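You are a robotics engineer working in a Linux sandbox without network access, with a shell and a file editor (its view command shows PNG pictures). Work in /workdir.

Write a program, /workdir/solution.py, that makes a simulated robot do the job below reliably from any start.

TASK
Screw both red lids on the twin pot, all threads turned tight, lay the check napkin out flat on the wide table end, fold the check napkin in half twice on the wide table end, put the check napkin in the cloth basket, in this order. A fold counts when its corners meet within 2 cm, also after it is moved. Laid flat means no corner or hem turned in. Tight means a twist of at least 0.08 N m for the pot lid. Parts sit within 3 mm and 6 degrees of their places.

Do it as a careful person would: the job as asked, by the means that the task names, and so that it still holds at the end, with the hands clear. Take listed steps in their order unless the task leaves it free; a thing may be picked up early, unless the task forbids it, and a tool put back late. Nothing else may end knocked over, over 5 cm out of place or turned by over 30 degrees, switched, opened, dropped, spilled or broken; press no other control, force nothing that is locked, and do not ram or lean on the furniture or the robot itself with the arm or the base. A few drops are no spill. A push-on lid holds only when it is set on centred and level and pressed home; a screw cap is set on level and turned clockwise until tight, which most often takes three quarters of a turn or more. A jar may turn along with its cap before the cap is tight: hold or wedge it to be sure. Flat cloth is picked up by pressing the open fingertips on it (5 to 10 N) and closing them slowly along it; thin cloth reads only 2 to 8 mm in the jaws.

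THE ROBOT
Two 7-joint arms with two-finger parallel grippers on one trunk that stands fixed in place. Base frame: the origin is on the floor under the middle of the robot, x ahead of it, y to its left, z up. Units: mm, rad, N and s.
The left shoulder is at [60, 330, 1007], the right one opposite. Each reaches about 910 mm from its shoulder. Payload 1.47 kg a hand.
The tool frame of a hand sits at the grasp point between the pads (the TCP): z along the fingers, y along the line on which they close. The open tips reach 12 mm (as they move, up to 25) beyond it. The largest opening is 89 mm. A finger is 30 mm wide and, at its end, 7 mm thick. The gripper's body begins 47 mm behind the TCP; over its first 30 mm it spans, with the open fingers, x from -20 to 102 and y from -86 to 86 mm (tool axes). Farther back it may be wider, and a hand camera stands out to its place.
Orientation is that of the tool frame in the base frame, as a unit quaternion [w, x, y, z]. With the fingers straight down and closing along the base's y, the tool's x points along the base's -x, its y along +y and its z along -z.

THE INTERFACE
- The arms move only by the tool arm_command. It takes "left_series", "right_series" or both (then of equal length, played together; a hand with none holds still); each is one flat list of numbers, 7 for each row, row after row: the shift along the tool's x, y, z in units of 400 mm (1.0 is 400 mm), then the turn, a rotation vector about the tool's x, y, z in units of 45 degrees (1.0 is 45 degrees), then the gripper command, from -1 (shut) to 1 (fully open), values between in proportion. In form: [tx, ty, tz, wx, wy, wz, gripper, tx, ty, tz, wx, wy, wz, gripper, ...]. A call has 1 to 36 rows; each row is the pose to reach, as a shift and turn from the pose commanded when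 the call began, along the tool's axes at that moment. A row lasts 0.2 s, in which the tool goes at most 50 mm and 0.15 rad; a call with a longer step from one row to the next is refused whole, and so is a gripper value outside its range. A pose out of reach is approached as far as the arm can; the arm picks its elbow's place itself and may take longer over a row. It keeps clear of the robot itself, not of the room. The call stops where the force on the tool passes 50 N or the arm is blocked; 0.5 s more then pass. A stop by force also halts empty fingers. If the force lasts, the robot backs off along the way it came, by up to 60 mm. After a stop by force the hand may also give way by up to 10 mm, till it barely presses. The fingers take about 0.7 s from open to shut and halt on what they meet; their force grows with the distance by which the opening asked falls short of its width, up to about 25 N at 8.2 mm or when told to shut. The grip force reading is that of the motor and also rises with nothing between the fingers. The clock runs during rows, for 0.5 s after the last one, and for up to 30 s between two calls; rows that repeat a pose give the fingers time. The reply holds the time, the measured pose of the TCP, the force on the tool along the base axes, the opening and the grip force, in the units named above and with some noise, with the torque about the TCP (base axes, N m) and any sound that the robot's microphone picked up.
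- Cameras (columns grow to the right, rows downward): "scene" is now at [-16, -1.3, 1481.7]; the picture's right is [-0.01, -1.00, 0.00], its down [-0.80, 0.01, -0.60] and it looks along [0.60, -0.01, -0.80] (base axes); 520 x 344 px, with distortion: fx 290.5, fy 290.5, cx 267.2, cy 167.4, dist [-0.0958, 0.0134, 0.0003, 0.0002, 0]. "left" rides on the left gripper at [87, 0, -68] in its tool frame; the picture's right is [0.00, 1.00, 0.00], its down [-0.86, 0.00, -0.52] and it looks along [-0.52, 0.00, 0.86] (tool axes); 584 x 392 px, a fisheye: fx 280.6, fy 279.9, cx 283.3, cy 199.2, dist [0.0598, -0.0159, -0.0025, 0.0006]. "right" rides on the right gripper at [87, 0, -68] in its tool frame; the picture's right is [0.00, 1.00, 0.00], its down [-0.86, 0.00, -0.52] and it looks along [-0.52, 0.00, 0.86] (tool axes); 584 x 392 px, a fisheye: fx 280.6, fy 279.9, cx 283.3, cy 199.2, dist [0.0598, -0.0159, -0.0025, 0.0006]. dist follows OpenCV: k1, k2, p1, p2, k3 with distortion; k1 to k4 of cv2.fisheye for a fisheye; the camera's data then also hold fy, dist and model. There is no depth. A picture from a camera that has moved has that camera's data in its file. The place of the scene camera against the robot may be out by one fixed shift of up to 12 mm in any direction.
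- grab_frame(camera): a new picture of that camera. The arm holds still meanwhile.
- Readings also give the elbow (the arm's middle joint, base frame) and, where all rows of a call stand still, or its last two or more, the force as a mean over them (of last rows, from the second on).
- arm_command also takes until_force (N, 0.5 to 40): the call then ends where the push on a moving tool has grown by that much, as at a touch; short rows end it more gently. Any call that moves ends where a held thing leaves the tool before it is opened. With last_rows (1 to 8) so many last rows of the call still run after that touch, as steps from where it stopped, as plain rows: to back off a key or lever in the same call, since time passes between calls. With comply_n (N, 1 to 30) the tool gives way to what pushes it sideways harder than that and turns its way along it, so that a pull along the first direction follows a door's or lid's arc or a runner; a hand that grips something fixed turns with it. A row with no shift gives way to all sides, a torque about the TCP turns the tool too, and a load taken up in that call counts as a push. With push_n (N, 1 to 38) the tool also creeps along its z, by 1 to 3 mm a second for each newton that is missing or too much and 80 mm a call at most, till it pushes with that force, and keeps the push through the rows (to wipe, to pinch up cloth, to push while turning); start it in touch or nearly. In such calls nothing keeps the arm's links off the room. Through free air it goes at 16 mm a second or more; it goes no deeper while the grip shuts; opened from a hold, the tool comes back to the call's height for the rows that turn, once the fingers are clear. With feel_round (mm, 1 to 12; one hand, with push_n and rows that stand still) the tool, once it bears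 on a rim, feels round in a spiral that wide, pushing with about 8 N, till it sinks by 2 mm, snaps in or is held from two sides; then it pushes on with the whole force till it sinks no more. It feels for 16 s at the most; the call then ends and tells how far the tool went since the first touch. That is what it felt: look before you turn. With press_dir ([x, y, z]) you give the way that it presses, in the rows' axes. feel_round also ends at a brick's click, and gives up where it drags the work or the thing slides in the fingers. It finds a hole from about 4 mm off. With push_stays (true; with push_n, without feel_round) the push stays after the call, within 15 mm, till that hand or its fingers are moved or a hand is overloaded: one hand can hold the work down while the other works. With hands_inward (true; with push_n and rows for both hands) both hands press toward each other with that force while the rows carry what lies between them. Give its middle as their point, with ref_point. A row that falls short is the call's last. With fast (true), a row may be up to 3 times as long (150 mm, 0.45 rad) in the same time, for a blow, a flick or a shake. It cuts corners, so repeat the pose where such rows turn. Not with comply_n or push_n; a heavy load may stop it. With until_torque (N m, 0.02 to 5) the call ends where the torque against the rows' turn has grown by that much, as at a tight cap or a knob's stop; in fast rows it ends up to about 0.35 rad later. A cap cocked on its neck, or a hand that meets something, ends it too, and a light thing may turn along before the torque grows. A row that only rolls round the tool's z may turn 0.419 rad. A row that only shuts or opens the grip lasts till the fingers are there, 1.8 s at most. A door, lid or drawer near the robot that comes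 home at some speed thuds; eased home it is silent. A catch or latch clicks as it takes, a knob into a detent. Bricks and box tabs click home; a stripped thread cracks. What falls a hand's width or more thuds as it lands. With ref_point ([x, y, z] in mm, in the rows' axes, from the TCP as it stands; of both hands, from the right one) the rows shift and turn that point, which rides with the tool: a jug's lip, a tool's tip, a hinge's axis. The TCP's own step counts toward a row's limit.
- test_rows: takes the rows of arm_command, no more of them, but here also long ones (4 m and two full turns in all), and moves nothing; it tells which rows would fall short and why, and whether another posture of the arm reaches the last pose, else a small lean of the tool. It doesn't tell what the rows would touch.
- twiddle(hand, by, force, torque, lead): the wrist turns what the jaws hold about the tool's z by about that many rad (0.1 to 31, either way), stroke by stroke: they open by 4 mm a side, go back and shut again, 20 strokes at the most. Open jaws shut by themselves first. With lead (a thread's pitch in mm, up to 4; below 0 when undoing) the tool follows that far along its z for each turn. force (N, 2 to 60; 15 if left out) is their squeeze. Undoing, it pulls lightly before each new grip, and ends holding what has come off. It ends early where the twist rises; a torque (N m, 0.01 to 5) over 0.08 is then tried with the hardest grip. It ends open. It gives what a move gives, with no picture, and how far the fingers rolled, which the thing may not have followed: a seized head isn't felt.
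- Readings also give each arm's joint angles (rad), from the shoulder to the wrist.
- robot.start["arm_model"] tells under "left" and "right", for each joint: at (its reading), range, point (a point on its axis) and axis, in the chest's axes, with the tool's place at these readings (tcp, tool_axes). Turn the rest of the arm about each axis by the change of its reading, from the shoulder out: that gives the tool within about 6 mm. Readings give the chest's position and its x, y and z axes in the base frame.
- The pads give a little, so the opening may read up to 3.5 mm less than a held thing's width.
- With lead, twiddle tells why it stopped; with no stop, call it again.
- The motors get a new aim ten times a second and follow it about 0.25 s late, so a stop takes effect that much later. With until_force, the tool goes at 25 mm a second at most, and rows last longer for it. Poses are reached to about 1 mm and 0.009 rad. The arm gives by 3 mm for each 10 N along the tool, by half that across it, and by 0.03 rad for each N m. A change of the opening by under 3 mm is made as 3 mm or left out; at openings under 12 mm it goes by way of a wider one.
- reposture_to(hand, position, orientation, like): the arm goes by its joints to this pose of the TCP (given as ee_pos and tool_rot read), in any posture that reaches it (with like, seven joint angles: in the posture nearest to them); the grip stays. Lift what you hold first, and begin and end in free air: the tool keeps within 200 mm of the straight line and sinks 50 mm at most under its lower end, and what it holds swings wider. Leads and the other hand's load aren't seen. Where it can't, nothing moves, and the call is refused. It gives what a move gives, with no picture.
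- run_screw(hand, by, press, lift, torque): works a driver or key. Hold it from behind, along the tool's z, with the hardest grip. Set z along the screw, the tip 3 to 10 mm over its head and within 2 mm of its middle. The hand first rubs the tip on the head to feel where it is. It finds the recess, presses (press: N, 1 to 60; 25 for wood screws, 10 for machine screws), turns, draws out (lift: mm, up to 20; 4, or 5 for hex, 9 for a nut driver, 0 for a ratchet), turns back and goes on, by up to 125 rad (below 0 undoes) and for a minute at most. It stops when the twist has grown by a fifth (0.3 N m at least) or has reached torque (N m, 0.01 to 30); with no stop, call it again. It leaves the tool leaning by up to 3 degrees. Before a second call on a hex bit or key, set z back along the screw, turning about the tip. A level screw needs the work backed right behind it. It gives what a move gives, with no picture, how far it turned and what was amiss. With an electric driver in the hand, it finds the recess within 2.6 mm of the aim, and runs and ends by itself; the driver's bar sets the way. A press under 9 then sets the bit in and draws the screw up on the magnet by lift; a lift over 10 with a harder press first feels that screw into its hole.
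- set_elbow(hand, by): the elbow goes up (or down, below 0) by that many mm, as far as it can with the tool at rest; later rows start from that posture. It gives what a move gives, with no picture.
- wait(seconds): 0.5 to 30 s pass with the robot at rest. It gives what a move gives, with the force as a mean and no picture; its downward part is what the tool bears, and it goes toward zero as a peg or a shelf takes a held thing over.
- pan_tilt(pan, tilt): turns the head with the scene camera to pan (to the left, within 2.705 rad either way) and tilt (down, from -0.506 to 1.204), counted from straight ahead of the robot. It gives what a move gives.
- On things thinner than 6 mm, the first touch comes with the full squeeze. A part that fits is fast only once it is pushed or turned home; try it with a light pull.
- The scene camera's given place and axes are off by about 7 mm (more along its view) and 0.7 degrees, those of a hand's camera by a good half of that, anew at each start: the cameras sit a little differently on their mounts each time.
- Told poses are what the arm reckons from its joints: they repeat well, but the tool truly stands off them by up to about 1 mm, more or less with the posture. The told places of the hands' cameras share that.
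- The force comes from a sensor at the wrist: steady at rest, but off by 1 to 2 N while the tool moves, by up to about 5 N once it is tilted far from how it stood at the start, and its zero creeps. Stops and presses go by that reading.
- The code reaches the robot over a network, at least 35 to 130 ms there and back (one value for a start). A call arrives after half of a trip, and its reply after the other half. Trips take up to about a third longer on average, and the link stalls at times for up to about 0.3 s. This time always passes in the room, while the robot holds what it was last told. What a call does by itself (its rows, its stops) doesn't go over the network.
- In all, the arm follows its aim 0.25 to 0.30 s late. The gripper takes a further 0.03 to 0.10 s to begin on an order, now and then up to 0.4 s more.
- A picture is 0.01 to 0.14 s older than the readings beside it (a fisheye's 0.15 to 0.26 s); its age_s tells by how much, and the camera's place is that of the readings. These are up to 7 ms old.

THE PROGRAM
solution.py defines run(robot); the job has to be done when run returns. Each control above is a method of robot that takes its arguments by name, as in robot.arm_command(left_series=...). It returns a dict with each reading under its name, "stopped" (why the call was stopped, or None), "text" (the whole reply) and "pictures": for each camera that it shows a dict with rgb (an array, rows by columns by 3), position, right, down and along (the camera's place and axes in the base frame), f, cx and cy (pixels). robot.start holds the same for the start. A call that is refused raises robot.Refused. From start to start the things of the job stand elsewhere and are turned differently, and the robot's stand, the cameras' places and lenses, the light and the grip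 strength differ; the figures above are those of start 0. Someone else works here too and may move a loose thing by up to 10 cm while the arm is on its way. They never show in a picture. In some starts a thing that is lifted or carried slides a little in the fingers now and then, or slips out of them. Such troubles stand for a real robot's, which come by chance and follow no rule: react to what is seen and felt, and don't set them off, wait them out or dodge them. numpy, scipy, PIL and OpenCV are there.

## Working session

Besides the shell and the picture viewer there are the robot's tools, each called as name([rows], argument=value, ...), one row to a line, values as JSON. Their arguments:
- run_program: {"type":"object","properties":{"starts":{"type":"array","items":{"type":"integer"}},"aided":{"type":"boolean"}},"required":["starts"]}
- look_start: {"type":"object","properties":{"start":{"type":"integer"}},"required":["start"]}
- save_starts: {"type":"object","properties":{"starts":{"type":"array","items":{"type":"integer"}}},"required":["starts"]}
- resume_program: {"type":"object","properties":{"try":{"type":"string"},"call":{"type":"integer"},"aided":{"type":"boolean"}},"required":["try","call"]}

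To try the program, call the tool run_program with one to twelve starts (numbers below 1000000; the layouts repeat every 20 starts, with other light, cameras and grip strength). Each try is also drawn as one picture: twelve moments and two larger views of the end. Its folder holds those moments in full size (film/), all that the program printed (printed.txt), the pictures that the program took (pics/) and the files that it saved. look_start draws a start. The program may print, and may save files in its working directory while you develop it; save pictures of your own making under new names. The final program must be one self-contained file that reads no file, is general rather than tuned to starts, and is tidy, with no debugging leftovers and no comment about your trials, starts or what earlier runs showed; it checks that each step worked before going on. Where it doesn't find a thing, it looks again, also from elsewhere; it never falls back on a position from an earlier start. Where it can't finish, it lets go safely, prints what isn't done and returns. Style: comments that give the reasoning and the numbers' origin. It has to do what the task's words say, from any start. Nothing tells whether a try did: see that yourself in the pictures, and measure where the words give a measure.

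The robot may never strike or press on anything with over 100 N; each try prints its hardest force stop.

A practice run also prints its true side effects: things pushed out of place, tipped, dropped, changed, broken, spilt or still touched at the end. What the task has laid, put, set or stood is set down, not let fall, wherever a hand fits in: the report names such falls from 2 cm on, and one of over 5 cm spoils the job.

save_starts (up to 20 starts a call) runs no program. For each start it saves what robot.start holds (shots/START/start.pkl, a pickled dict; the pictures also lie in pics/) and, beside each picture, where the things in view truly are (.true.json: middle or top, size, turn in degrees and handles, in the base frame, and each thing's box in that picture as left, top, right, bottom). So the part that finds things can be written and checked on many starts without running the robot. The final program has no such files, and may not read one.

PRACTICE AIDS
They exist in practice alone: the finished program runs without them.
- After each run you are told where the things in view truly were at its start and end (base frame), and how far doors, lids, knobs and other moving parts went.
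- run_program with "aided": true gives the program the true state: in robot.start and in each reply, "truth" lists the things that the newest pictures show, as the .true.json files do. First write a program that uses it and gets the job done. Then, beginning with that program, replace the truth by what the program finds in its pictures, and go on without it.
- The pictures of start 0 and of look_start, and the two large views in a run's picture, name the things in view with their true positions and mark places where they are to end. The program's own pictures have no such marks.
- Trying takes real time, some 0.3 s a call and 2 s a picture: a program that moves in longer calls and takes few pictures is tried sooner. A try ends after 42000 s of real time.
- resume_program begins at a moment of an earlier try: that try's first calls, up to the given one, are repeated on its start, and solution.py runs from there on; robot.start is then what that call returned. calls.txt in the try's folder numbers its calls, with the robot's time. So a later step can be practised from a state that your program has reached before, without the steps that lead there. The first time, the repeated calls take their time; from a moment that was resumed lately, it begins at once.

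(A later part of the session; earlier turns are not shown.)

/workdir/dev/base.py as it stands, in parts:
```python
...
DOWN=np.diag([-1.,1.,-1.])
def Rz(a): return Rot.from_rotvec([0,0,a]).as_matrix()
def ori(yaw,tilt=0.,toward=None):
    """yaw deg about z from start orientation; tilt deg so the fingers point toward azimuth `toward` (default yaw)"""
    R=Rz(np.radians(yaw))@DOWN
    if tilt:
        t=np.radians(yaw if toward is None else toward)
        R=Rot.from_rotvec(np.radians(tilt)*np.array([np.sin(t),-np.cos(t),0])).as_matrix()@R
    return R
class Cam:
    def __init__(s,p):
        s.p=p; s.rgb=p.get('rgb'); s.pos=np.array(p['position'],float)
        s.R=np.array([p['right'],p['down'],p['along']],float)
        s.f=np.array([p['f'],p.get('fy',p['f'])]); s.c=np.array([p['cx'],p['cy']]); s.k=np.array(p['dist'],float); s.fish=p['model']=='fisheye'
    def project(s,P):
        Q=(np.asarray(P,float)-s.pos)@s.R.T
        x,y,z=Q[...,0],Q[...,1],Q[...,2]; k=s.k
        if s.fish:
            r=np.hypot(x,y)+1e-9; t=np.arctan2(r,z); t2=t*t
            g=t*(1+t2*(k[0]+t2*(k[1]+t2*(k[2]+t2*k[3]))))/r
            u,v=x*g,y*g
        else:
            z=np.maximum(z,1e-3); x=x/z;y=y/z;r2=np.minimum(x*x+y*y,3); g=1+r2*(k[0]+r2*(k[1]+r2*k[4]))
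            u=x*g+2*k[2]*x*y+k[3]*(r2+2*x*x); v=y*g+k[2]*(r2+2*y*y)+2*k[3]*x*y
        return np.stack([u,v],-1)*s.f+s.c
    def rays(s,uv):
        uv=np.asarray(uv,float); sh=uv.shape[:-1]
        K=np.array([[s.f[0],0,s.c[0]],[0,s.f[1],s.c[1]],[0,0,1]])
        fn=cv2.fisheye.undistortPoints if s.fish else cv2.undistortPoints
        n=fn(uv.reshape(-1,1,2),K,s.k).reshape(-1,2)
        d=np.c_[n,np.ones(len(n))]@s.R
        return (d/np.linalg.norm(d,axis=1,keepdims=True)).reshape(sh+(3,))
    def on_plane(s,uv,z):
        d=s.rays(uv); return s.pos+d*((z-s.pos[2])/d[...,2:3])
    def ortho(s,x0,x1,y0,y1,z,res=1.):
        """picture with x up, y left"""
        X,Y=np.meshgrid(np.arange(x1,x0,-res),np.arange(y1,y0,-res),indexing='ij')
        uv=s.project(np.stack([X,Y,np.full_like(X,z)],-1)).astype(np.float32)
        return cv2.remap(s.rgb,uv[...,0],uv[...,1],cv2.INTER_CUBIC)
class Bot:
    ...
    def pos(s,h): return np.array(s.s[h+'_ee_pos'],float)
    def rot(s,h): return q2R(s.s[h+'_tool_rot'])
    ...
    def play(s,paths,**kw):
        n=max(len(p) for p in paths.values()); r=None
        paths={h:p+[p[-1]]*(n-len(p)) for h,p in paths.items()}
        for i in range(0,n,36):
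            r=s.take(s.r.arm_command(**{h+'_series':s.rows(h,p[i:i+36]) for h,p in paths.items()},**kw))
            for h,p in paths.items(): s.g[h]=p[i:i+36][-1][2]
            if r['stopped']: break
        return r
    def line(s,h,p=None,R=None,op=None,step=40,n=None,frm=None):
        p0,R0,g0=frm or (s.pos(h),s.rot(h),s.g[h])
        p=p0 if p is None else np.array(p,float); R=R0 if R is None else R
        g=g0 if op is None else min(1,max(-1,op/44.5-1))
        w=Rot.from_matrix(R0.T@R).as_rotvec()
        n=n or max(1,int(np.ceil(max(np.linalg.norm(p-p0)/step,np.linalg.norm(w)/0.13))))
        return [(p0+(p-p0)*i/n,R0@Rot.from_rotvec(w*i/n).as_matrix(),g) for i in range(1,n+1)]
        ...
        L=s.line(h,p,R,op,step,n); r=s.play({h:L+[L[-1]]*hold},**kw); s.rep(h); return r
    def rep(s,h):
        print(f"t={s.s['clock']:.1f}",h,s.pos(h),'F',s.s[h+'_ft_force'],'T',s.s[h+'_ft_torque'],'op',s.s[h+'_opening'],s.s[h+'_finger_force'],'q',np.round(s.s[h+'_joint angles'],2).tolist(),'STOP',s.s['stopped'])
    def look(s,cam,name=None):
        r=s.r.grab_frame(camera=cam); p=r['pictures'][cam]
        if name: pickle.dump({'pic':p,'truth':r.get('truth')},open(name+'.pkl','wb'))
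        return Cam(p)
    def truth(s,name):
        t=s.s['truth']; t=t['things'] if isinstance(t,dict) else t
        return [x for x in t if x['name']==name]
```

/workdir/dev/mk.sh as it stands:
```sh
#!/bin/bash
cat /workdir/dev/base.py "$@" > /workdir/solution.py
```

run_program(starts=[0], aided=true)

```text
start 0: the program ran to its end; ended at 12 s after 10 calls; force stops 0; side effects: none; picture: runs/002_start0/film.png
truly, at the start (base frame, mm): twin pot middle [602.0, -281.0, 759.0], turned -98.0 degrees; pot lid middle [504.0, -222.0, 731.0], turned -98.0 degrees; pot lid middle [491.0, -311.0, 731.0], turned -98.0 degrees; check napkin middle [581.0, 20.0, 739.0], its own corners [[518.0, 74.0, 724.0], [560.0, -60.0, 731.0], [533.0, -91.0, 738.0], [625.0, 94.0, 721.0]], 30% lying open; wide table end top [565.0, 0.0, 720.0], turned 90.0 degrees; cloth basket top [538.0, 342.0, 724.0], turned -94.0 degrees; dish cloth middle [481.0, -601.0, 723.0], its own corners [[544.0, -657.0, 721.0], [545.0, -650.0, 723.0], [542.0, -650.0, 724.0], [539.0, -655.0, 725.0]], 27% lying open; cloth basket middle [538.0, 342.0, 737.0], turned -94.0 degrees; food container middle [660.0, -590.0, 746.0], turned 94.0 degrees
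truly, at the end (base frame, mm): twin pot middle [602.0, -281.0, 759.0], turned -98.0 degrees; pot lid middle [504.0, -222.0, 731.0], turned -98.0 degrees; pot lid middle [491.0, -311.0, 731.0], turned -98.0 degrees; check napkin middle [581.0, 20.0, 739.0], its own corners [[518.0, 74.0, 724.0], [560.0, -60.0, 731.0], [533.0, -91.0, 738.0], [625.0, 94.0, 721.0]], 30% lying open; wide table end top [565.0, 0.0, 720.0], turned 90.0 degrees; cloth basket top [538.0, 342.0, 724.0], turned -94.0 degrees; pot tray middle [547.0, -274.0, 726.0], turned -98.0 degrees; cloth basket middle [538.0, 342.0, 737.0], turned -94.0 degrees; dish cloth middle [481.0, -601.0, 723.0], its own corners [[544.0, -657.0, 721.0], [545.0, -650.0, 723.0], [542.0, -650.0, 724.0], [539.0, -655.0, 725.0]], 27% lying open; food container middle [660.0, -590.0, 746.0], turned 94.0 degrees
p_z': 738.0, 'own_corners': [[544.0, -657.0, 721.0], [545.0, -650.0, 723.0], [542.0, -650.0, 724.0], [539.0, -655.0, 725.0]], 'lies_open': 0.27}, {'name': 'cloth basket', 'centre': [538.0, 342.0, 737.0], 'size': [260.0, 200.0, 35.0], 'yaw': -94.0, 'tilt': 0, 'foot_top_z': [720.0, 755.0]}, {'name': 'food container', 'centre': [660.0, -590.0, 746.0], 'size': [170.0, 122.0, 52.0], 'yaw': 94.0, 'tilt': 0, 'foot_top_z': [720.0, 772.0]}]
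t=2.6 left [519.6  19.9 961.9] F [0.2, -0.2, -0.2] T [0.03, 0.02, 0.0] op 88.8 0.1 q [0.74, 0.29, -0.17, 1.69, 0.05, 1.16, -2.58] STOP None
3.3035199642181396 dict_keys(['stopped', 'text', 'clock', 'left_ee_pos', 'left_tool_rot', 'left_ft_force', 'left_ft_torque', 'left_opening', 'left_finger_force', 'left_joint angles', 'left_elbow', 'right_ee_pos', 'right_tool_rot', 'right_ft_force', 'right_ft_torque', 'right_opening', 'right_finger_force', 'right_joint angles', 'right_elbow', "left joints allow a turn about the tool's z of", 'chest position', 'chest axes', 'head pan, tilt', 'truth', 'pictures']) dict_keys([])
clock: 2.6
left_ee_pos: [519.6, 19.9, 961.9]
left_tool_rot: [0.0, 0.0, 1.0, 0.0]
left_ft_force: [0.2, -0.2, -0.2]
left_ft_torque: [0.03, 0.02, 0.0]
left_opening: 88.8
left_finger_force: 0.1
left_joint angles: [0.742, 0.29, -0.171, 1.693, 0.052, 1.162, -2.583]
left_elbow: [164.0, 246.1, 1273.0]
right_ee_pos: [458.0, -658.9, 1049.4]
right_tool_rot: [0.0, 0.0, 1.0, 0.0]
right_ft_force: [0.5, 0.3, -0.1]
right_ft_torque: [-0.04, 0.07, 0.0]
right_opening: 88.8
right_finger_force: 0.2
right_joint angles: [-0.199, 0.147, -0.536, 1.651, 0.077, 1.367, 2.396]
right_elbow: [140.0, -373.8, 1289.9]
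left joints allow a turn about the tool's z of: [0.524, -6.109]
chest position: [0.0, -0.2, 1007.1]
chest axes: [[1.0, 0.0, 0.0], [0.0, 1.0, 0.0], [0.0, 0.0, 1.0]]
head pan, tilt: [-0.016, 0.929]
dict_keys(['stopped', 'text', 'taken', 'truth', 'pictures']) taken
t=4.3 left [560.5  20.7 859.1] F [0.1, 0.1, -0.5] T [0.0, 0.03, 0.02] op 88.8 0.0 q [0.55, 0.78, -0.1, 1.2, 0.23, 1.48, -2.73] STOP None
t=7.5 left [ 420.8  247.8 1000.4] F [-0.1, 0.1, -0.1] T [-0.01, -0.03, 0.0] op 88.8 0.1 q [0.52, -0.37, -0.26, 2.3, -0.1, 1.21, -2.83] STOP None
t=10.5 right [ 549.8 -279.5  920.3] F [-0.1, -0.2, 0.2] T [0.02, -0.03, 0.0] op 88.8 0.0 q [0.56, 0.46, -0.58, 1.61, 0.24, 1.5, 3.06] STOP None
t=11.9 right [ 520.1 -279.6  850.3] F [0.1, 0.1, 0.4] T [-0.02, 0.01, 0.01] op 88.8 0.0 q [1.01, 0.23, -0.92, 2.22, 0.26, 0.79, 3.06] STOP None
26.201770782470703
```

```bash
cd /workdir; find runs | head -50; head -c 900 runs/002_start0/printed.txt; cat runs/002_start0/calls.txt | cut -c1-200
```

```text
runs
runs/002_start0
runs/002_start0/film
runs/002_start0/film/01_0s.png
runs/002_start0/film/08_12s.png
runs/002_start0/film/09_12s.png
runs/002_start0/film/02_7s.png
runs/002_start0/film/06_12s.png
runs/002_start0/film/10_12s.png
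runs/002_start0/film/07_12s.png
runs/002_start0/film/00_0s.png
runs/002_start0/film/04_7s.png
runs/002_start0/film/03_7s.png
runs/002_start0/film/05_7s.png
runs/002_start0/film/11_12s.png
runs/002_start0/calls.txt
runs/002_start0/solution.py
runs/002_start0/sc.pkl
runs/002_start0/pot2.pkl
runs/002_start0/printed.txt
runs/002_start0/nap1.pkl
runs/002_start0/pics
runs/002_start0/pics/002_left.png
runs/002_start0/pics/000_scene.png
runs/002_start0/pics/010_right.json
runs/002_start0/pics/000_left.json
runs/002_start0/pics/011_scene.png
runs/002_start0/pics/000_left.png
runs/002_start0/pics/011_scene.json
runs/002_start0/pics/000_scene.json
runs/002_start0/pics/004_left.json
runs/002_start0/pics/004_left.png
runs/002_start0/pics/000_right.png
runs/002_start0/pics/002_left.json
runs/002_start0/pics/008_right.json
runs/002_start0/pics/010_right.png
runs/002_start0/pics/000_right.json
runs/002_start0/pics/008_right.png
runs/002_start0/pot1.pkl
runs/002_start0/film.png
/workdir/runs/002_start0 ['.link', 'solution.py', 'printed.txt', 'pics'] True ['Refused', 'start']
[{'name': 'twin pot', 'centre': [602.0, -281.0, 759.0], 'size': [148.0, 72.0, 70.0], 'yaw': -98.0, 'tilt': 0, 'foot_top_z': [724.0, 794.0]}, {'name': 'pot lid', 'centre': [504.0, -222.0, 731.0], 'size': [58.0, 58.0, 14.0], 'yaw': -98.0, 'tilt': 0, 'foot_top_z': [724.0, 738.0]}, {'name': 'pot lid', 'centre': [491.0, -311.0, 731.0], 'size': [58.0, 58.0, 14.0], 'yaw': -98.0, 'tilt': 0, 'foot_top_z': [724.0, 738.0]}, {'name': 'check napkin', 'centre': [581.0, 20.0, 739.0], 'corners': [[517.0, 75.0, 766.0], [533.0, -91.0, 738.0], [642.0, -95.0, 729.0], [662.0, 103.0, 721.0]], 'top_z': 788.0, 'own_corners': [[518.0, 74.0, 724.0], [560.0, -60.0, 731.0], [533.0, -91.0, 738.0], [625.0, 94.0, 721.0]], 'lies_open': 0.3}, {'name':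 'wide table end', 'top': [565.0, 0.0, 720.0], 'size': [1380.0, 360.0], '1 2.6 s arm_command
2 2.8 s grab_frame
3 4.3 s arm_command
4 4.4 s grab_frame
5 7.5 s arm_command
6 10.5 s arm_command
7 10.6 s grab_frame
8 11.9 s arm_command
9 11.9 s grab_frame
10 12.1 s grab_frame
```

```bash
cd /workdir; cat > dev/mont.py <<'EOF'
#!/usr/bin/env python3
"""mont.py out cols scale file[:x0,y0,x1,y1] ..."""
import sys
from PIL import Image, ImageDraw
out,cols,sc=sys.argv[1],int(sys.argv[2]),float(sys.argv[3])
ims=[]
for a in sys.argv[4:]:
    f,*c=a.split(':'); im=Image.open(f).convert('RGB')
    if c: im=im.crop(tuple(map(int,c[0].split(','))))
    im=im.resize((int(im.width*sc),int(im.height*sc)),Image.LANCZOS)
    ImageDraw.Draw(im).text((3,3),f.split('/')[-1],fill=(0,255,255))
    ims.append(im)
w=max(i.width for i in ims);h=max(i.height for i in ims)
M=Image.new('RGB',(w*cols,h*((len(ims)+cols-1)//cols)))
for k,i in enumerate(ims): M.paste(i,((k%cols)*w,(k//cols)*h))
M.save(out)
EOF
chmod +x dev/mont.py; R=runs/002_start0/pics; dev/mont.py pics/a.png 2 1.4 $R/002_left.png $R/004_left.png $R/008_right.png $R/010_right.png
```

```text
(no output)
```

View /workdir/pics/a.png

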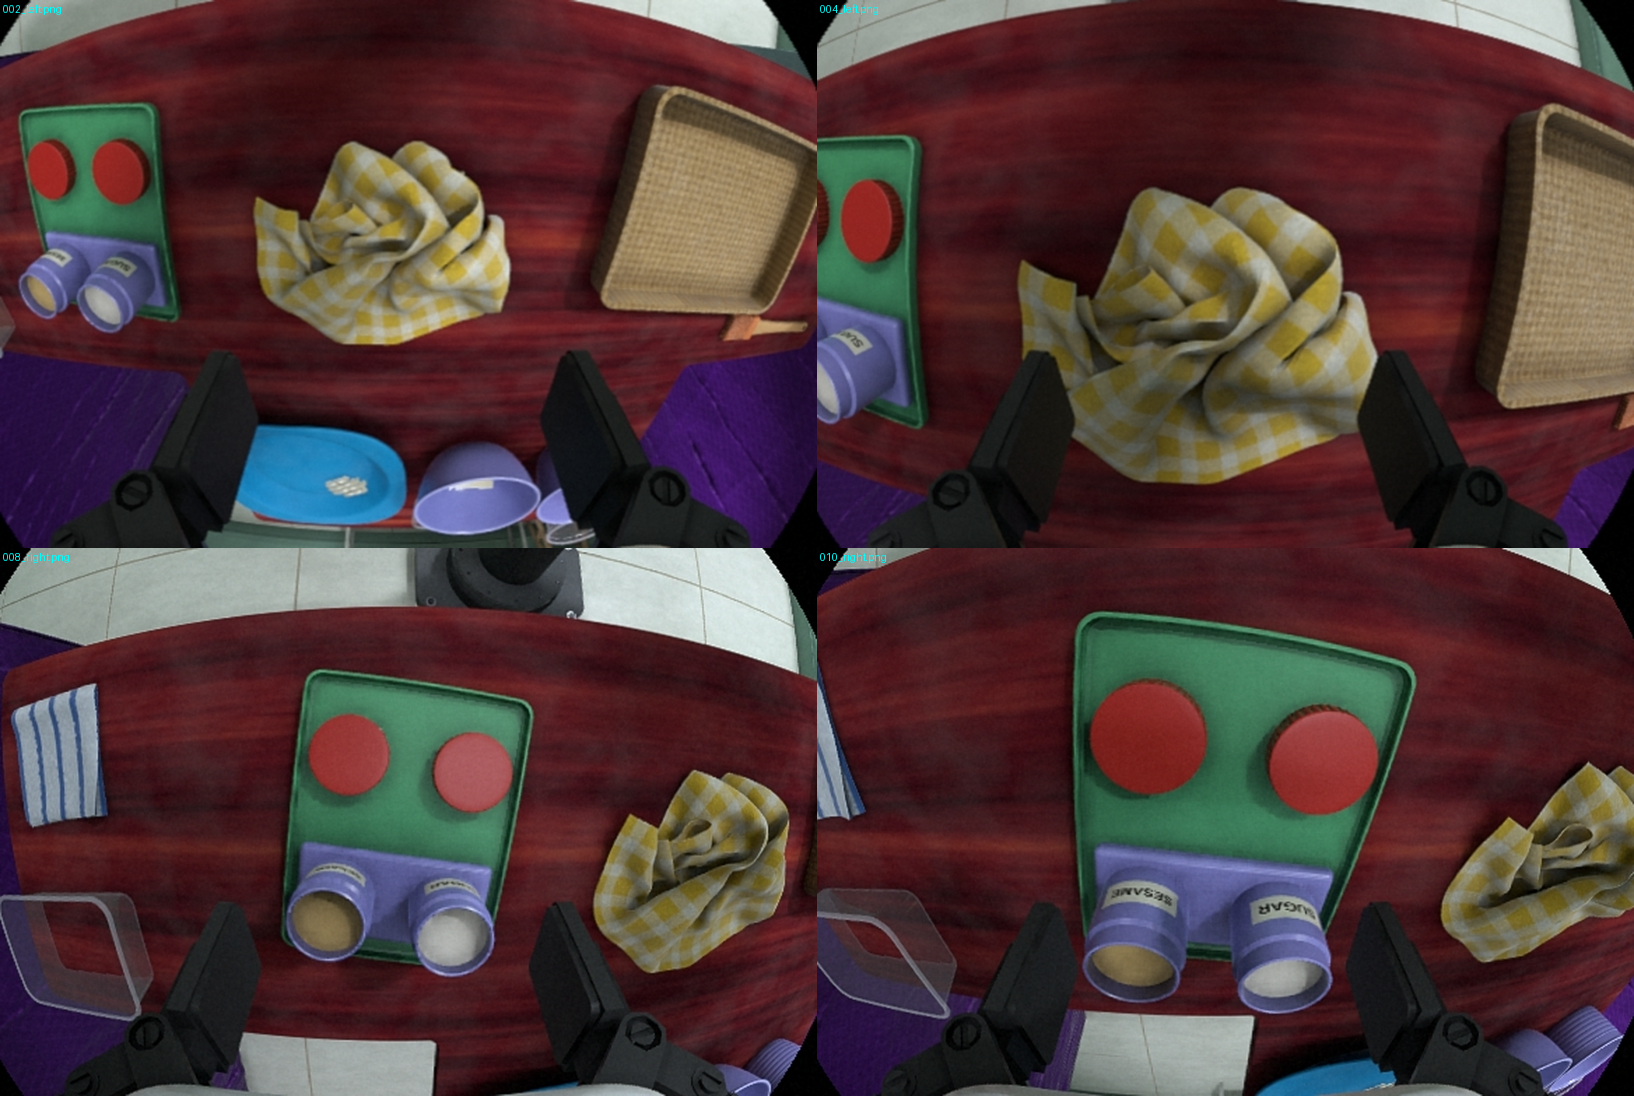

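```bash
cd /workdir && python3 - <<'EOF'
s=open('dev/base.py').read()
i=s.index('def ori('); j=s.index('class Cam')
s=s[:i]+'''SH={'left':np.array([60.,330,1007]),'right':np.array([60.,-330,1007])}
def ori(yaw,lean=(0,0)):
    """yaw deg about z; lean: horizontal vector (deg) toward which the fingers point"""
    return Rot.from_rotvec(np.radians([lean[1],-lean[0],0])).as_matrix()@Rz(np.radians(yaw))@DOWN
def unori(R):
    z=R[:,2]; n=np.hypot(z[0],z[1]); t=np.degrees(np.arctan2(n,-z[2])); lean=z[:2]/max(n,1e-9)*t
    M=Rot.from_rotvec(np.radians([-lean[1],lean[0],0])).as_matrix()@R@DOWN
    return np.degrees(np.arctan2(M[1,0],M[0,0])),lean
def reach(h,p,lean):
    z=ori(0,lean)[:,2]; v=np.array(p)-247*z-SH[h]; a=v@z
    return np.hypot(a,np.linalg.norm(v-a*z)-76)
'''+s[j:]
i=s.index('    def line('); j=s.index('    def rep(')
s=s[:i]+'''    def state(s,h):
        p=s.pos(h); yaw,lean=unori(s.rot(h)); d=p-SH[h]
        y0=np.degrees(np.arctan2(d[1],d[0]))+180+np.degrees(s.s[h+'_joint angles'][6])*(1 if h=='left' else -1)
        return np.r_[p,yaw+360*np.round((y0-yaw)/360),lean,s.g[h]]
    def way(s,cur,p=None,yaw=None,lean=None,op=None):
        t=cur.copy()
        if p is not None: t[:3]=p
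        if yaw is not None: t[3]=yaw
        if lean is not None: t[4:6]=lean
        if op is not None: t[6]=min(1,max(-1,op/44.5-1))
        return t
    def nrows(s,a,b,step):
        return max(1,int(np.ceil(max(np.linalg.norm(b[:3]-a[:3])/step,np.radians(abs(b[3]-a[3])+np.linalg.norm(b[4:6]-a[4:6]))/0.135))))
    def seg(s,a,b,n,ramp=False):
        out=[]
        for i in range(1,n+1):
            t=a+(b-a)*i/n; out.append((t[:3],ori(t[3],t[4:6]),t[6] if ramp else b[6]))
        return out
    def multi(s,W,step=40,hold=0,n=None,ramp=False,**kw):
        """W: {hand:[dict(p,yaw,lean,op),...]}"""
        cur={h:s.state(h) for h in W}; P={h:[] for h in W}
        for k in range(len(next(iter(W.values())))):
            nx={h:s.way(cur[h],**W[h][k]) for h in W}
            m=max([n or 1]+[s.nrows(cur[h],nx[h],step) for h in W])
            for h in W: P[h]+=s.seg(cur[h],nx[h],m,ramp)
            cur=nx
        r=s.play({h:L+[L[-1]]*hold for h,L in P.items()},**kw)
        for h in W: s.rep(h)
        return r
    def go(s,h,p=None,yaw=None,lean=None,op=None,**kw):
        return s.multi({h:[dict(p=p,yaw=yaw,lean=lean,op=op)]},**kw)
    def nap(s):
        t=s.truth('check napkin')
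        if t: t=t[0]; print('   NAP',np.array(t['own_corners']).astype(int).tolist(),'top',t['top_z'],'open',t['lies_open'],'c',t['centre']); return np.array(t['own_corners'])
'''+s[j:]
s=s.replace("""        if name: pickle""","""        if 'truth' in r: s.s['truth']=r['truth']
        if name: pickle""")
s=s.replace("print(f\"t={s.s['clock']:.1f}\",h,s.pos(h),'F',s.s[h+'_ft_force'],'T',s.s[h+'_ft_torque'],'op',s.s[h+'_opening'],s.s[h+'_finger_force'],'q',np.round(s.s[h+'_joint angles'],2).tolist(),'STOP',s.s['stopped'])",
"print(f\"t={s.s['clock']:.1f}\",h[0],s.state(h)[:6],'F',s.s[h+'_ft_force'],'op',s.s[h+'_opening'],s.s[h+'_finger_force'],s.s['stopped'] or '')")
open('dev/base.py','w').write(s)
EOF
cat > dev/e2.py <<'EOF'
def run(robot):
    import time
    b=Bot(robot); t=time.time()
    b.multi({'left':[dict(p=[450,300,1000],yaw=180)],'right':[dict(p=[450,-300,1000],yaw=180)]})
    print(b.s['left_joint angles'],b.s['right_joint angles'],time.time()-t)
    b.go('right',[540,-85,800],op=40)
    b.look('right')
    r=b.go('right',[540,-85,720],until_force=5,step=10); print(r['text'][:300]); b.nap()
    b.look('right')
    r=b.go('right',op=0,n=8,ramp=True,hold=2,push_n=6); print(r['text'][:300]); b.nap()
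    b.look('right'); print(time.time()-t)
    b.go('right',[540,-40,900],step=25); b.nap(); b.look('scene'); print(time.time()-t)
    b.go('right',[540,0,1160],step=25,hold=3); b.nap(); b.look('scene'); print(time.time()-t)
    b.go('left',[540,300,950],yaw=270,lean=(0,-45)); b.look('left'); b.nap(); print(time.time()-t)
EOF
dev/mk.sh dev/e2.py
```

```text
(no output)
```

run_program(starts=[0], aided=true)

```text
start 0: the program ran to its end; ended at 26 s after 13 calls; force stops 0; side effects: cover cloth is still touched; picture: runs/003_start0/film.png
truly, at the start (base frame, mm): twin pot middle [602.0, -281.0, 759.0], turned -98.0 degrees; pot lid middle [504.0, -222.0, 731.0], turned -98.0 degrees; pot lid middle [491.0, -311.0, 731.0], turned -98.0 degrees; check napkin middle [581.0, 20.0, 739.0], its own corners [[518.0, 74.0, 724.0], [560.0, -60.0, 731.0], [533.0, -91.0, 738.0], [625.0, 94.0, 721.0]], 30% lying open; wide table end top [565.0, 0.0, 720.0], turned 90.0 degrees; cloth basket top [538.0, 342.0, 724.0], turned -94.0 degrees; dish cloth middle [481.0, -601.0, 723.0], its own corners [[544.0, -657.0, 721.0], [545.0, -650.0, 723.0], [542.0, -650.0, 724.0], [539.0, -655.0, 725.0]], 27% lying open; cloth basket middle [538.0, 342.0, 737.0], turned -94.0 degrees; food container middle [660.0, -590.0, 746.0], turned 94.0 degrees
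truly, at the end (base frame, mm): twin pot middle [602.0, -281.0, 759.0], turned -98.0 degrees; pot lid middle [504.0, -222.0, 731.0], turned -98.0 degrees; pot lid middle [491.0, -311.0, 731.0], turned -98.0 degrees; check napkin middle [569.0, 5.0, 900.0], its own corners [[597.0, 27.0, 721.0], [528.0, -41.0, 895.0], [539.0, 1.0, 1152.0], [600.0, 43.0, 767.0]], 10% lying open; wide table end top [565.0, 0.0, 720.0], turned 90.0 degrees; cloth basket top [538.0, 342.0, 724.0], turned -94.0 degrees; cloth basket middle [538.0, 342.0, 737.0], turned -94.0 degrees; pastry brush middle [695.0, 540.0, 726.0], turned -94.0 degrees; peanut middle [886.0, 309.0, 742.0], turned 42.0 degrees; peanut middle [891.0, 314.0, 746.0], turned 171.0 degrees; peanut middle [891.0, 288.0, 741.0], turned -106.0 degrees; peanut middle [893.0, 298.0, 743.0], turned -119.0 degrees; peanut middle [898.0, 305.0, 741.0], turned 91.0 degrees; peanut middle [897.0, 275.0, 741.0], turned 163.0 degrees; peanut middle [896.0, 312.0, 737.0], turned 126.0 degrees; peanut middle [902.0, 293.0, 743.0], turned -164.0 degrees
t=5.5 l [450.3 300.  999.6 179.9  -0.2  -0.2] F [-0.1, 0.2, -0.2] op 88.8 0.0 
t=5.5 r [ 449.8 -299.5  999.7  180.     0.1   -0.2] F [0.1, -0.4, -0.5] op 88.8 0.1 
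[0.134, -0.281, -0.054, 2.236, -0.012, 1.189, 0.086] [0.328, -0.293, -0.223, 2.239, -0.072, 1.187, 0.141] 7.605196952819824
t=8.5 r [539.7 -85.  801.8 179.9  -0.1  -0.1] F [0.2, 0.2, -0.2] op 40.4 0.0 
t=11.8 r [540.5 -84.7 746.4 179.9   0.   -0. ] F [0.5, 0.3, 1.1] op 40.4 0.2 stopped in row 8 (right hand): the force on the tool changed by as much as was asked; the commanded pose now lies on the row's line, as far along as the tool got
clock: 11.8
left_ee_pos: [450.3, 299.8, 1000.2]
left_tool_rot: [0.002, 1.0, -0.003, -0.001]
left_ft_force: [0.0, -0.1, -0.1]
left_ft_torque: [0.01, -0.01, 0.0]
left_opening: 88.8
left_finger_force: 0.1
left_joint angles: [0.134, -0.281, -0.054, 2.234, -0.012, 1.19, 0.084]
left_elbow: [29.9, 336.9, 1
   NAP [[518, 74, 724], [560, -51, 720], [534, -88, 729], [625, 94, 721]] top 788.0 open 0.29 c [582.0, 20.0, 739.0]
t=15.3 r [541.6 -85.  746.3 180.1   0.5   0.2] F [1.0, 0.0, 5.1] op 2.0 25.4 
clock: 15.3
left_ee_pos: [450.2, 299.8, 1000.2]
left_tool_rot: [0.002, 1.0, -0.003, -0.001]
left_ft_force: [0.0, -0.1, -0.2]
left_mean force: [0.04, -0.05, -0.22]
left_ft_torque: [0.01, -0.01, 0.0]
left_opening: 88.8
left_finger_force: 0.0
left_joint angles: [0.134, -0.281, -0.052, 2.234, -0.012, 1.
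   NAP [[518, 74, 725], [558, -61, 723], [540, -85, 739], [625, 94, 721]] top 788.0 open 0.29 c [581.0, 18.0, 738.0]
43.2554087638855
t=18.2 r [539.8 -39.9 896.1 180.2   0.    0. ] F [0.2, 0.0, 0.3] op 2.0 25.2 
   NAP [[518, 73, 725], [545, -64, 732], [538, -40, 888], [625, 94, 721]] top 888.0 open 0.24 c [578.0, 25.0, 755.0]
58.17151355743408
t=21.8 r [ 540.8    0.2 1159.4  180.2    0.     0. ] F [0.0, 0.2, 0.0] op 2.0 25.0 
   NAP [[597, 27, 721], [524, -37, 895], [539, 0, 1152], [600, 41, 767]] top 1152.0 open 0.1 c [572.0, 4.0, 900.0]
77.27628755569458
t=26.1 l [540.3 300.3 950.1 269.8  -0.1 -45.1] F [0.1, -0.1, -0.2] op 88.8 0.1 
   NAP [[597, 27, 721], [528, -41, 895], [539, 1, 1152], [600, 43, 767]] top 1152.0 open 0.1 c [569.0, 4.0, 900.0]
99.7254536151886
```

```bash
cd /workdir; R=runs/003_start0/pics; ls $R | grep png | tr '\n' ' '; dev/mont.py pics/a.png 3 0.95 $(ls $R/*.png | tail -n +4)
```

```text
000_left.png 000_right.png 000_scene.png 004_right.png 007_right.png 009_right.png 012_scene.png 014_scene.png 016_left.png 
```

View /workdir/pics/a.png

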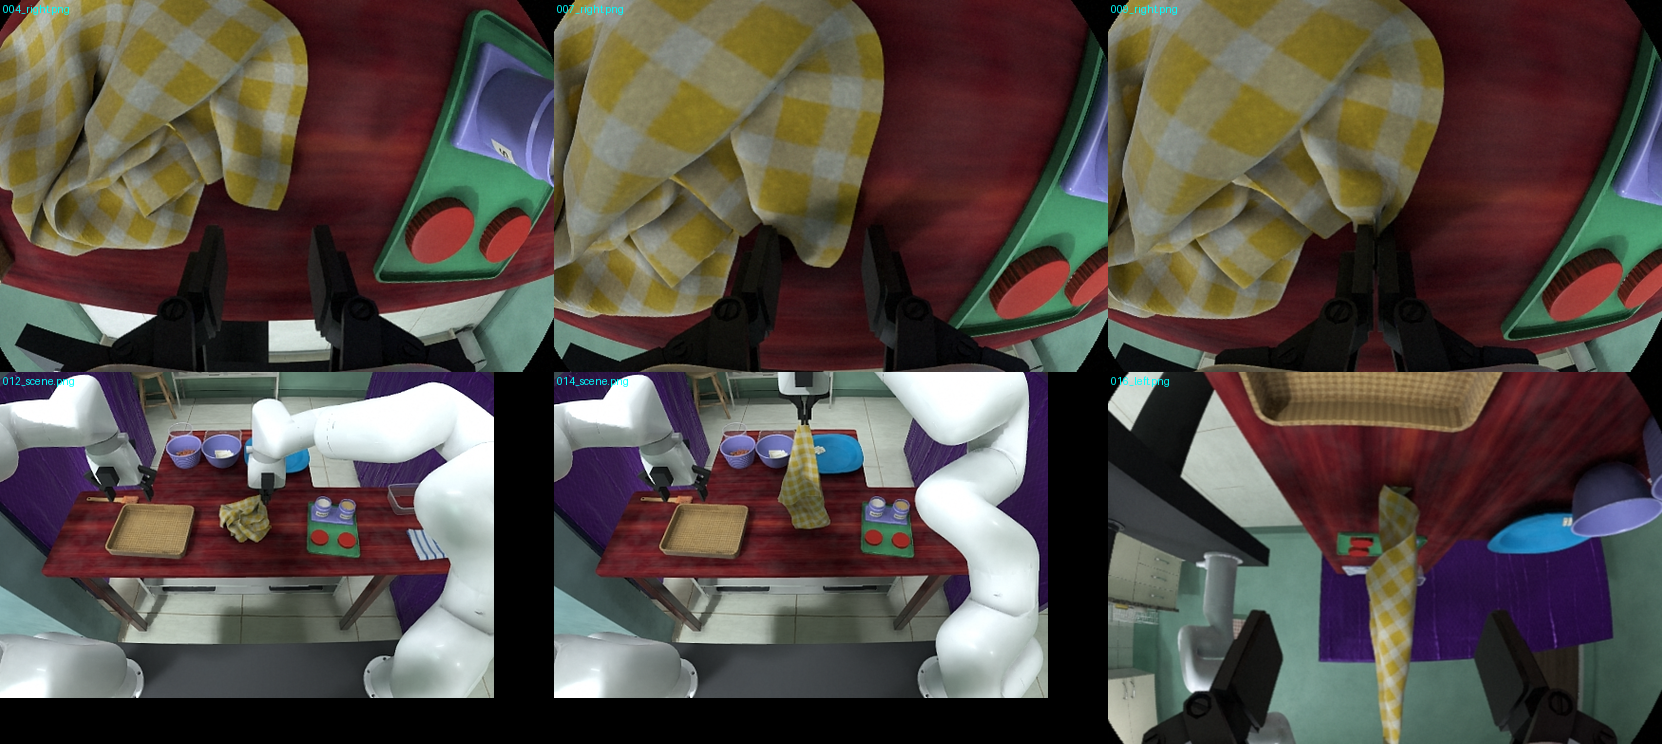

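```bash
cd /workdir && cat >> dev/base.py <<'EOF'
TZ=720.
def autolean(h,p,base=(0,0),toward=None,lim=622):
    d=np.array(p[:2])-SH[h][:2]; d=d/np.linalg.norm(d) if toward is None else np.array(toward,float)
    for t in range(0,80,2):
        l=np.array(base)+d*t
        if reach(h,p,l)<=lim: return l
    return l
def tipz(op): return 25-13*(op/89)**2.5
def tcp(tip,lean,op=0):
    return np.array(tip,float)-ori(0,lean)[:,2]*tipz(op)
def W(h,tip,yaw=None,lean=None,op=None,toward=None):
    lean=autolean(h,tip,toward=toward) if lean is None else np.array(lean,float)
    return dict(p=tcp(tip,lean),yaw=yaw,lean=lean,op=op)
def pinch(b,pts,op=36,force=6):
    """pts: hand -> (xy,yaw,lean)"""
    b.multi({h:[W(h,[*xy,TZ+60],yaw,lean,op)] for h,(xy,yaw,lean) in pts.items()})
    b.multi({h:[W(h,[*xy,TZ+10],yaw,lean,op)] for h,(xy,yaw,lean) in pts.items()},step=25)
    for h,(xy,yaw,lean) in pts.items():
        b.multi({h:[W(h,[*xy,TZ-12],yaw,lean,op)]},step=4,until_force=3)
        b.go(h,n=3,push_n=force)
        b.go(h,op=0,n=6,ramp=True,hold=1,push_n=force)
EOF
cat > dev/e3.py <<'EOF'
def run(robot):
    import time
    b=Bot(robot); t=time.time()
    xc,yc,_=b.truth('wide table end')[0]['top']; yc+=12; xf=xc-180
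    C=b.nap()
    b.multi({'left':[dict(p=[450,300,1000],yaw=180)],'right':[dict(p=[450,-300,1000],yaw=180)]})
    p=C[2,:2]+[7,6]
    pinch(b,{'right':(p,180,autolean('right',[*p,TZ],toward=(1,0)))}); b.nap()
    b.multi({'right':[W('right',[xc-30,yc,950]),W('right',[xc-30,yc+130,1210])]},step=40,hold=3); b.nap(); b.look('scene')
    b.multi({'right':[W('right',[xc-30,yc-190,980])]},step=25,hold=1); C=b.nap(); b.look('scene')
    b.multi({'left':[W('left',[C[0,0],C[0,1],850],yaw=270)]}); b.look('left'); C=b.nap()
    p=C[0,:2]+[0,-14]
    pinch(b,{'left':(p,270,autolean('left',[*p,TZ]))}); b.look('left'); b.nap()
    b.multi({'left':[W('left',[xc+60,yc+215,970],yaw=270)],'right':[W('right',[xc+60,yc-215,970],yaw=180)]},step=30,hold=3); b.nap(); b.look('scene')
    b.multi({'left':[W('left',[xf+20,yc+215,780])],'right':[W('right',[xf+20,yc-215,780])]},step=25,hold=2); b.nap(); b.look('scene')
    print(time.time()-t)
EOF
dev/mk.sh dev/e3.py
```

```text
(no output)
```

run_program(starts=[0,1], aided=true)

```text
start 0: the program ran to its end; ended at 43 s after 22 calls; force stops 0; side effects: cover cloth is still touched; picture: runs/004_start0/film.png
truly, at the start (base frame, mm): twin pot middle [602.0, -281.0, 759.0], turned -98.0 degrees; pot lid middle [504.0, -222.0, 731.0], turned -98.0 degrees; pot lid middle [491.0, -311.0, 731.0], turned -98.0 degrees; check napkin middle [581.0, 20.0, 739.0], its own corners [[518.0, 74.0, 724.0], [560.0, -60.0, 731.0], [533.0, -91.0, 738.0], [625.0, 94.0, 721.0]], 30% lying open; wide table end top [565.0, 0.0, 720.0], turned 90.0 degrees; cloth basket top [538.0, 342.0, 724.0], turned -94.0 degrees; dish cloth middle [481.0, -601.0, 723.0], its own corners [[544.0, -657.0, 721.0], [545.0, -650.0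, 723.0], [542.0, -650.0, 724.0], [539.0, -655.0, 725.0]], 27% lying open; cloth basket middle [538.0, 342.0, 737.0], turned -94.0 degrees; food container middle [660.0, -590.0, 746.0], turned 94.0 degrees
truly, at the end (base frame, mm): twin pot middle [602.0, -281.0, 759.0], turned -98.0 degrees; pot lid middle [504.0, -222.0, 731.0], turned -98.0 degrees; pot lid middle [491.0, -311.0, 731.0], turned -98.0 degrees; check napkin middle [543.0, -115.0, 738.0], its own corners [[562.0, 99.0, 721.0], [554.0, -147.0, 736.0], [402.0, -203.0, 798.0], [588.0, -72.0, 729.0]], 36% lying open; wide table end top [565.0, 0.0, 720.0], turned 90.0 degrees; pot tray middle [547.0, -274.0, 726.0], turned -98.0 degrees; cloth basket middle [538.0, 342.0, 737.0], turned -94.0 degrees; dish cloth middle [481.0, -601.0, 723.0], its own corners [[544.0, -657.0, 721.0], [545.0, -650.0, 723.0], [542.0, -650.0, 724.0], [539.0, -655.0, 725.0]], 27% lying open
right hand): the force on the tool changed by as much as was asked; the commanded pose now lies on the row's line, as far along as the tool got
t=11.6 r [539.9 -84.7 746.3 179.9   0.2   0.3] F [0.0, -0.2, 5.7] op 36.0 0.2 
t=14.2 r [540.3 -84.1 746.2 179.8   0.3   0.6] F [0.2, 0.5, 5.4] op 1.6 24.9 
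   NAP [[518, 74, 724], [560, -59, 720], [537, -84, 740], [625, 94, 721]] top 788.0 open 0.29 c [581.0, 19.0, 739.0]
t=18.7 r [ 527.   135.7 1227.2  180.    19.6   19.6] F [0.0, 0.1, -0.5] op 1.6 24.6 
   NAP [[563, 169, 763], [564, 108, 977], [526, 138, 1220], [563, 103, 859]] top 1226.0 open 0.09 c [566.0, 130.0, 990.0]
t=22.9 r [ 534.6 -178.1 1005.7  180.    -0.1   -0.1] F [0.2, 0.4, 0.1] op 1.6 24.6 
   NAP [[565, 97, 721], [562, -134, 749], [532, -178, 999], [589, -71, 729]] top 999.0 open 0.26 c [562.0, -93.0, 794.0]
t=26.0 l [565.3  97.2 874.  270.2   0.2   0.2] F [0.3, 0.0, -0.4] op 88.8 0.0 
   NAP [[565, 97, 721], [562, -134, 749], [532, -178, 999], [589, -71, 729]] top 999.0 open 0.26 c [562.0, -93.0, 794.0]
t=27.1 l [564.6  83.1 806.6 270.   -0.2   0.2] F [0.2, -0.6, 0.2] op 36.0 0.0 
t=28.4 l [564.9  82.6 754.  270.    0.   -0.3] F [0.0, 0.0, -0.1] op 36.0 0.0 
t=29.9 l [565.3  82.7 746.1 270.    0.   -0.3] F [0.3, 0.5, 0.7] op 36.0 0.0 stopped in row 5 (left hand): the force on the tool changed by as much as was asked; the commanded pose now lies on the row's line, as far along as the tool got
t=31.1 l [565.9  82.1 745.8 270.    0.1  -0.1] F [-0.8, 0.7, 6.2] op 36.4 0.7 
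t=38.5 l [565.6  81.5 746.5 269.6  -0.   -0.2] F [-0.6, -0.6, 6.0] op 7.6 6.8 
   NAP [[571, 94, 720], [563, -133, 749], [532, -178, 999], [589, -72, 729]] top 999.0 open 0.25 c [563.0, -93.0, 794.0]
t=39.8 l [581.9 126.8 818.2 270.2   0.2  -0.1] F [0.2, -0.2, -0.5] op 0.0 19.9 stopped in row 4 (left hand): the held thing left the tool; the commanded pose is now the measured one
t=39.8 r [ 562.6 -185.8 1002.7  180.    -0.1   -0.1] F [-0.2, 0.0, 0.0] op 1.6 24.9 stopped in row 4 (left hand): the held thing left the tool; the commanded pose is now the measured one
   NAP [[563, 102, 721], [574, -136, 750], [560, -185, 996], [589, -72, 729]] top 996.0 open 0.26 c [573.0, -98.0, 792.0]
t=43.1 l [404.9 227.1 805.1 270.1  -0.1  -0.1] F [0.0, -0.1, -0.2] op 0.0 20.0 
t=43.1 r [ 404.7 -203.4  804.7  180.    -0.1   -0.1] F [0.3, 0.3, 0.0] op 1.6 24.5 
   NAP [[562, 99, 721], [554, -147, 736], [402, -203, 798], [588, -72, 729]] top 798.0 open 0.36 c [543.0, -115.0, 738.0]
215.6128852367401

start 1: the program ran to its end; ended at 40 s after 22 calls; force stops 0; side effects: cover cloth is still touched; picture: runs/004_start1/film.png
truly, at the start (base frame, mm): twin pot middle [733.0, -419.0, 759.0], turned -90.0 degrees; pot lid middle [627.0, -375.0, 731.0], turned -90.0 degrees; pot lid middle [628.0, -465.0, 731.0], turned -90.0 degrees; check napkin middle [731.0, -79.0, 739.0], its own corners [[668.0, -26.0, 724.0], [710.0, -160.0, 731.0], [683.0, -190.0, 738.0], [775.0, -6.0, 721.0]], 30% lying open; wide table end top [715.0, -100.0, 720.0], turned 90.0 degrees; cloth basket top [667.0, 238.0, 724.0], turned -89.0 degrees; cloth basket middle [667.0, 238.0, 737.0], turned -89.0 degrees; dish cloth middle [631.0, -701.0, 723.0], its own corners [[694.0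, -757.0, 721.0], [695.0, -750.0, 723.0], [692.0, -750.0, 724.0], [689.0, -755.0, 725.0]], 27% lying open
truly, at the end (base frame, mm): twin pot middle [733.0, -419.0, 759.0], turned -90.0 degrees; pot lid middle [627.0, -375.0, 731.0], turned -90.0 degrees; pot lid middle [628.0, -465.0, 731.0], turned -90.0 degrees; check napkin middle [714.0, -220.0, 735.0], its own corners [[679.0, -59.0, 721.0], [776.0, -328.0, 721.0], [554.0, -304.0, 799.0], [732.0, -106.0, 728.0]], 30% lying open; wide table end top [715.0, -100.0, 720.0], turned 90.0 degrees; cloth basket top [667.0, 238.0, 724.0], turned -89.0 degrees; cloth basket middle [667.0, 238.0, 737.0], turned -89.0 degrees; pot tray middle [678.0, -420.0, 726.0], turned -90.0 degrees; dish cloth middle [631.0, -701.0, 723.0], its own corners [[694.0, -757.0, 721.0], [695.0, -750.0, 723.0], [692.0, -750.0, 724.0], [689.0, -755.0, 725.0]], 27% lying open
.8 -183.2  754.5  180.    -0.1   -0.2] F [-0.2, 0.1, 0.3] op 36.1 0.0 
t=10.4 r [ 690.  -183.8  746.9  180.     0.    -0.1] F [0.3, -0.2, 1.5] op 36.1 0.5 stopped in row 4 (right hand): the force on the tool changed by as much as was asked; the commanded pose now lies on the row's line, as far along as the tool got
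t=11.6 r [ 690.5 -183.3  746.5  180.     0.5    0.1] F [0.0, -0.1, 4.6] op 36.1 0.6 
t=13.9 r [ 690.9 -183.   746.2  180.     0.3    0.1] F [-0.9, -0.1, 5.8] op 1.7 28.2 
   NAP [[668, -26, 725], [709, -159, 723], [690, -183, 741], [775, -6, 721]] top 788.0 open 0.29 c [731.0, -81.0, 738.0]
t=18.1 r [ 671.7   34.1 1224.7  179.9   34.    20.3] F [-0.3, 0.0, -0.3] op 1.7 27.5 
   NAP [[698, 26, 755], [689, -31, 985], [674, 36, 1220], [704, 67, 849]] top 1224.0 open 0.09 c [707.0, 34.0, 983.0]
t=22.1 r [ 685.7 -278.2 1005.1  179.8    0.3    0.1] F [0.1, -0.2, 0.1] op 1.7 27.8 
   NAP [[721, -38, 721], [687, -289, 738], [685, -278, 1000], [745, -81, 726]] top 1000.0 open 0.19 c [719.0, -189.0, 788.0]
t=25.6 l [715.4 -34.7 874.7 270.2  13.7  -7.6] F [0.2, -0.2, 0.6] op 88.8 0.2 
   NAP [[721, -38, 721], [684, -288, 738], [685, -278, 1000], [745, -81, 726]] top 1000.0 open 0.19 c [719.0, -189.0, 788.0]
t=26.8 l [714.6 -48.1 802.3 269.8  15.7  -9.1] F [-0.1, -0.2, 0.1] op 35.6 0.1 
t=27.8 l [714.3 -48.1 754.5 269.8  15.9  -9.2] F [-0.1, -0.2, 0.7] op 35.6 0.0 
t=28.8 l [714.6 -48.3 753.3 269.8  15.7  -9.1] F [-0.2, -0.1, 0.9] op 35.6 0.0 stopped in row 3 (left hand): the force on the tool changed by as much as was asked; the commanded pose now lies on the row's line, as far along as the tool got
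t=30.0 l [715.7 -49.2 752.8 269.8  15.9  -9.2] F [-1.0, 0.4, 4.9] op 35.6 0.0 
t=33.2 l [717.2 -50.  747.9 269.8  15.9  -9.2] F [-1.2, 0.3, 5.2] op 0.0 23.0 
   NAP [[741, -44, 721], [683, -288, 739], [685, -278, 1000], [751, -85, 727]] top 1000.0 open 0.19 c [718.0, -190.0, 788.0]
t=36.6 l [767.4 129.3 991.  270.2  17.1  -4.8] F [0.0, -0.3, 0.5] op 0.0 22.7 
t=36.6 r [ 770.2 -302.8  994.4  179.9   11.8    0.6] F [0.2, 0.0, 0.1] op 1.7 28.0 
   NAP [[679, -59, 721], [772, -326, 733], [770, -303, 989], [733, -106, 727]] top 989.0 open 0.2 c [755.0, -216.0, 784.0]
t=40.0 l [555.2 127.3 804.7 270.4   0.2   0.3] F [0.2, 0.0, 0.1] op 0.0 22.9 
t=40.0 r [ 555.1 -304.2  804.6  180.     0.2    0. ] F [0.2, 0.0, 0.6] op 1.7 28.2 
   NAP [[679, -59, 721], [776, -328, 721], [554, -304, 799], [732, -106, 728]] top 799.0 open 0.3 c [714.0, -220.0, 735.0]
178.73668885231018
```

```bash
cd /workdir; ls -l --time-style=full-iso runs/004_start*/pics/*.png | awk '{print $7,$9}' | sed -n '1p;4p;9p;10p;13p;18p'; dev/mont.py pics/a.png 4 0.72 $(ls runs/004_start0/pics/*.png | tail -n +4 | head -4) $(ls runs/004_start1/pics/*.png | tail -n +4| head -4)
```

```text
00:00:00.000000000 runs/004_start0/pics/000_left.png
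00:00:00.000000000 runs/004_start0/pics/011_scene.png
00:00:00.000000000 runs/004_start0/pics/027_scene.png
00:00:00.000000000 runs/004_start1/pics/000_left.png
00:00:00.000000000 runs/004_start1/pics/011_scene.png
00:00:00.000000000 runs/004_start1/pics/027_scene.png
```

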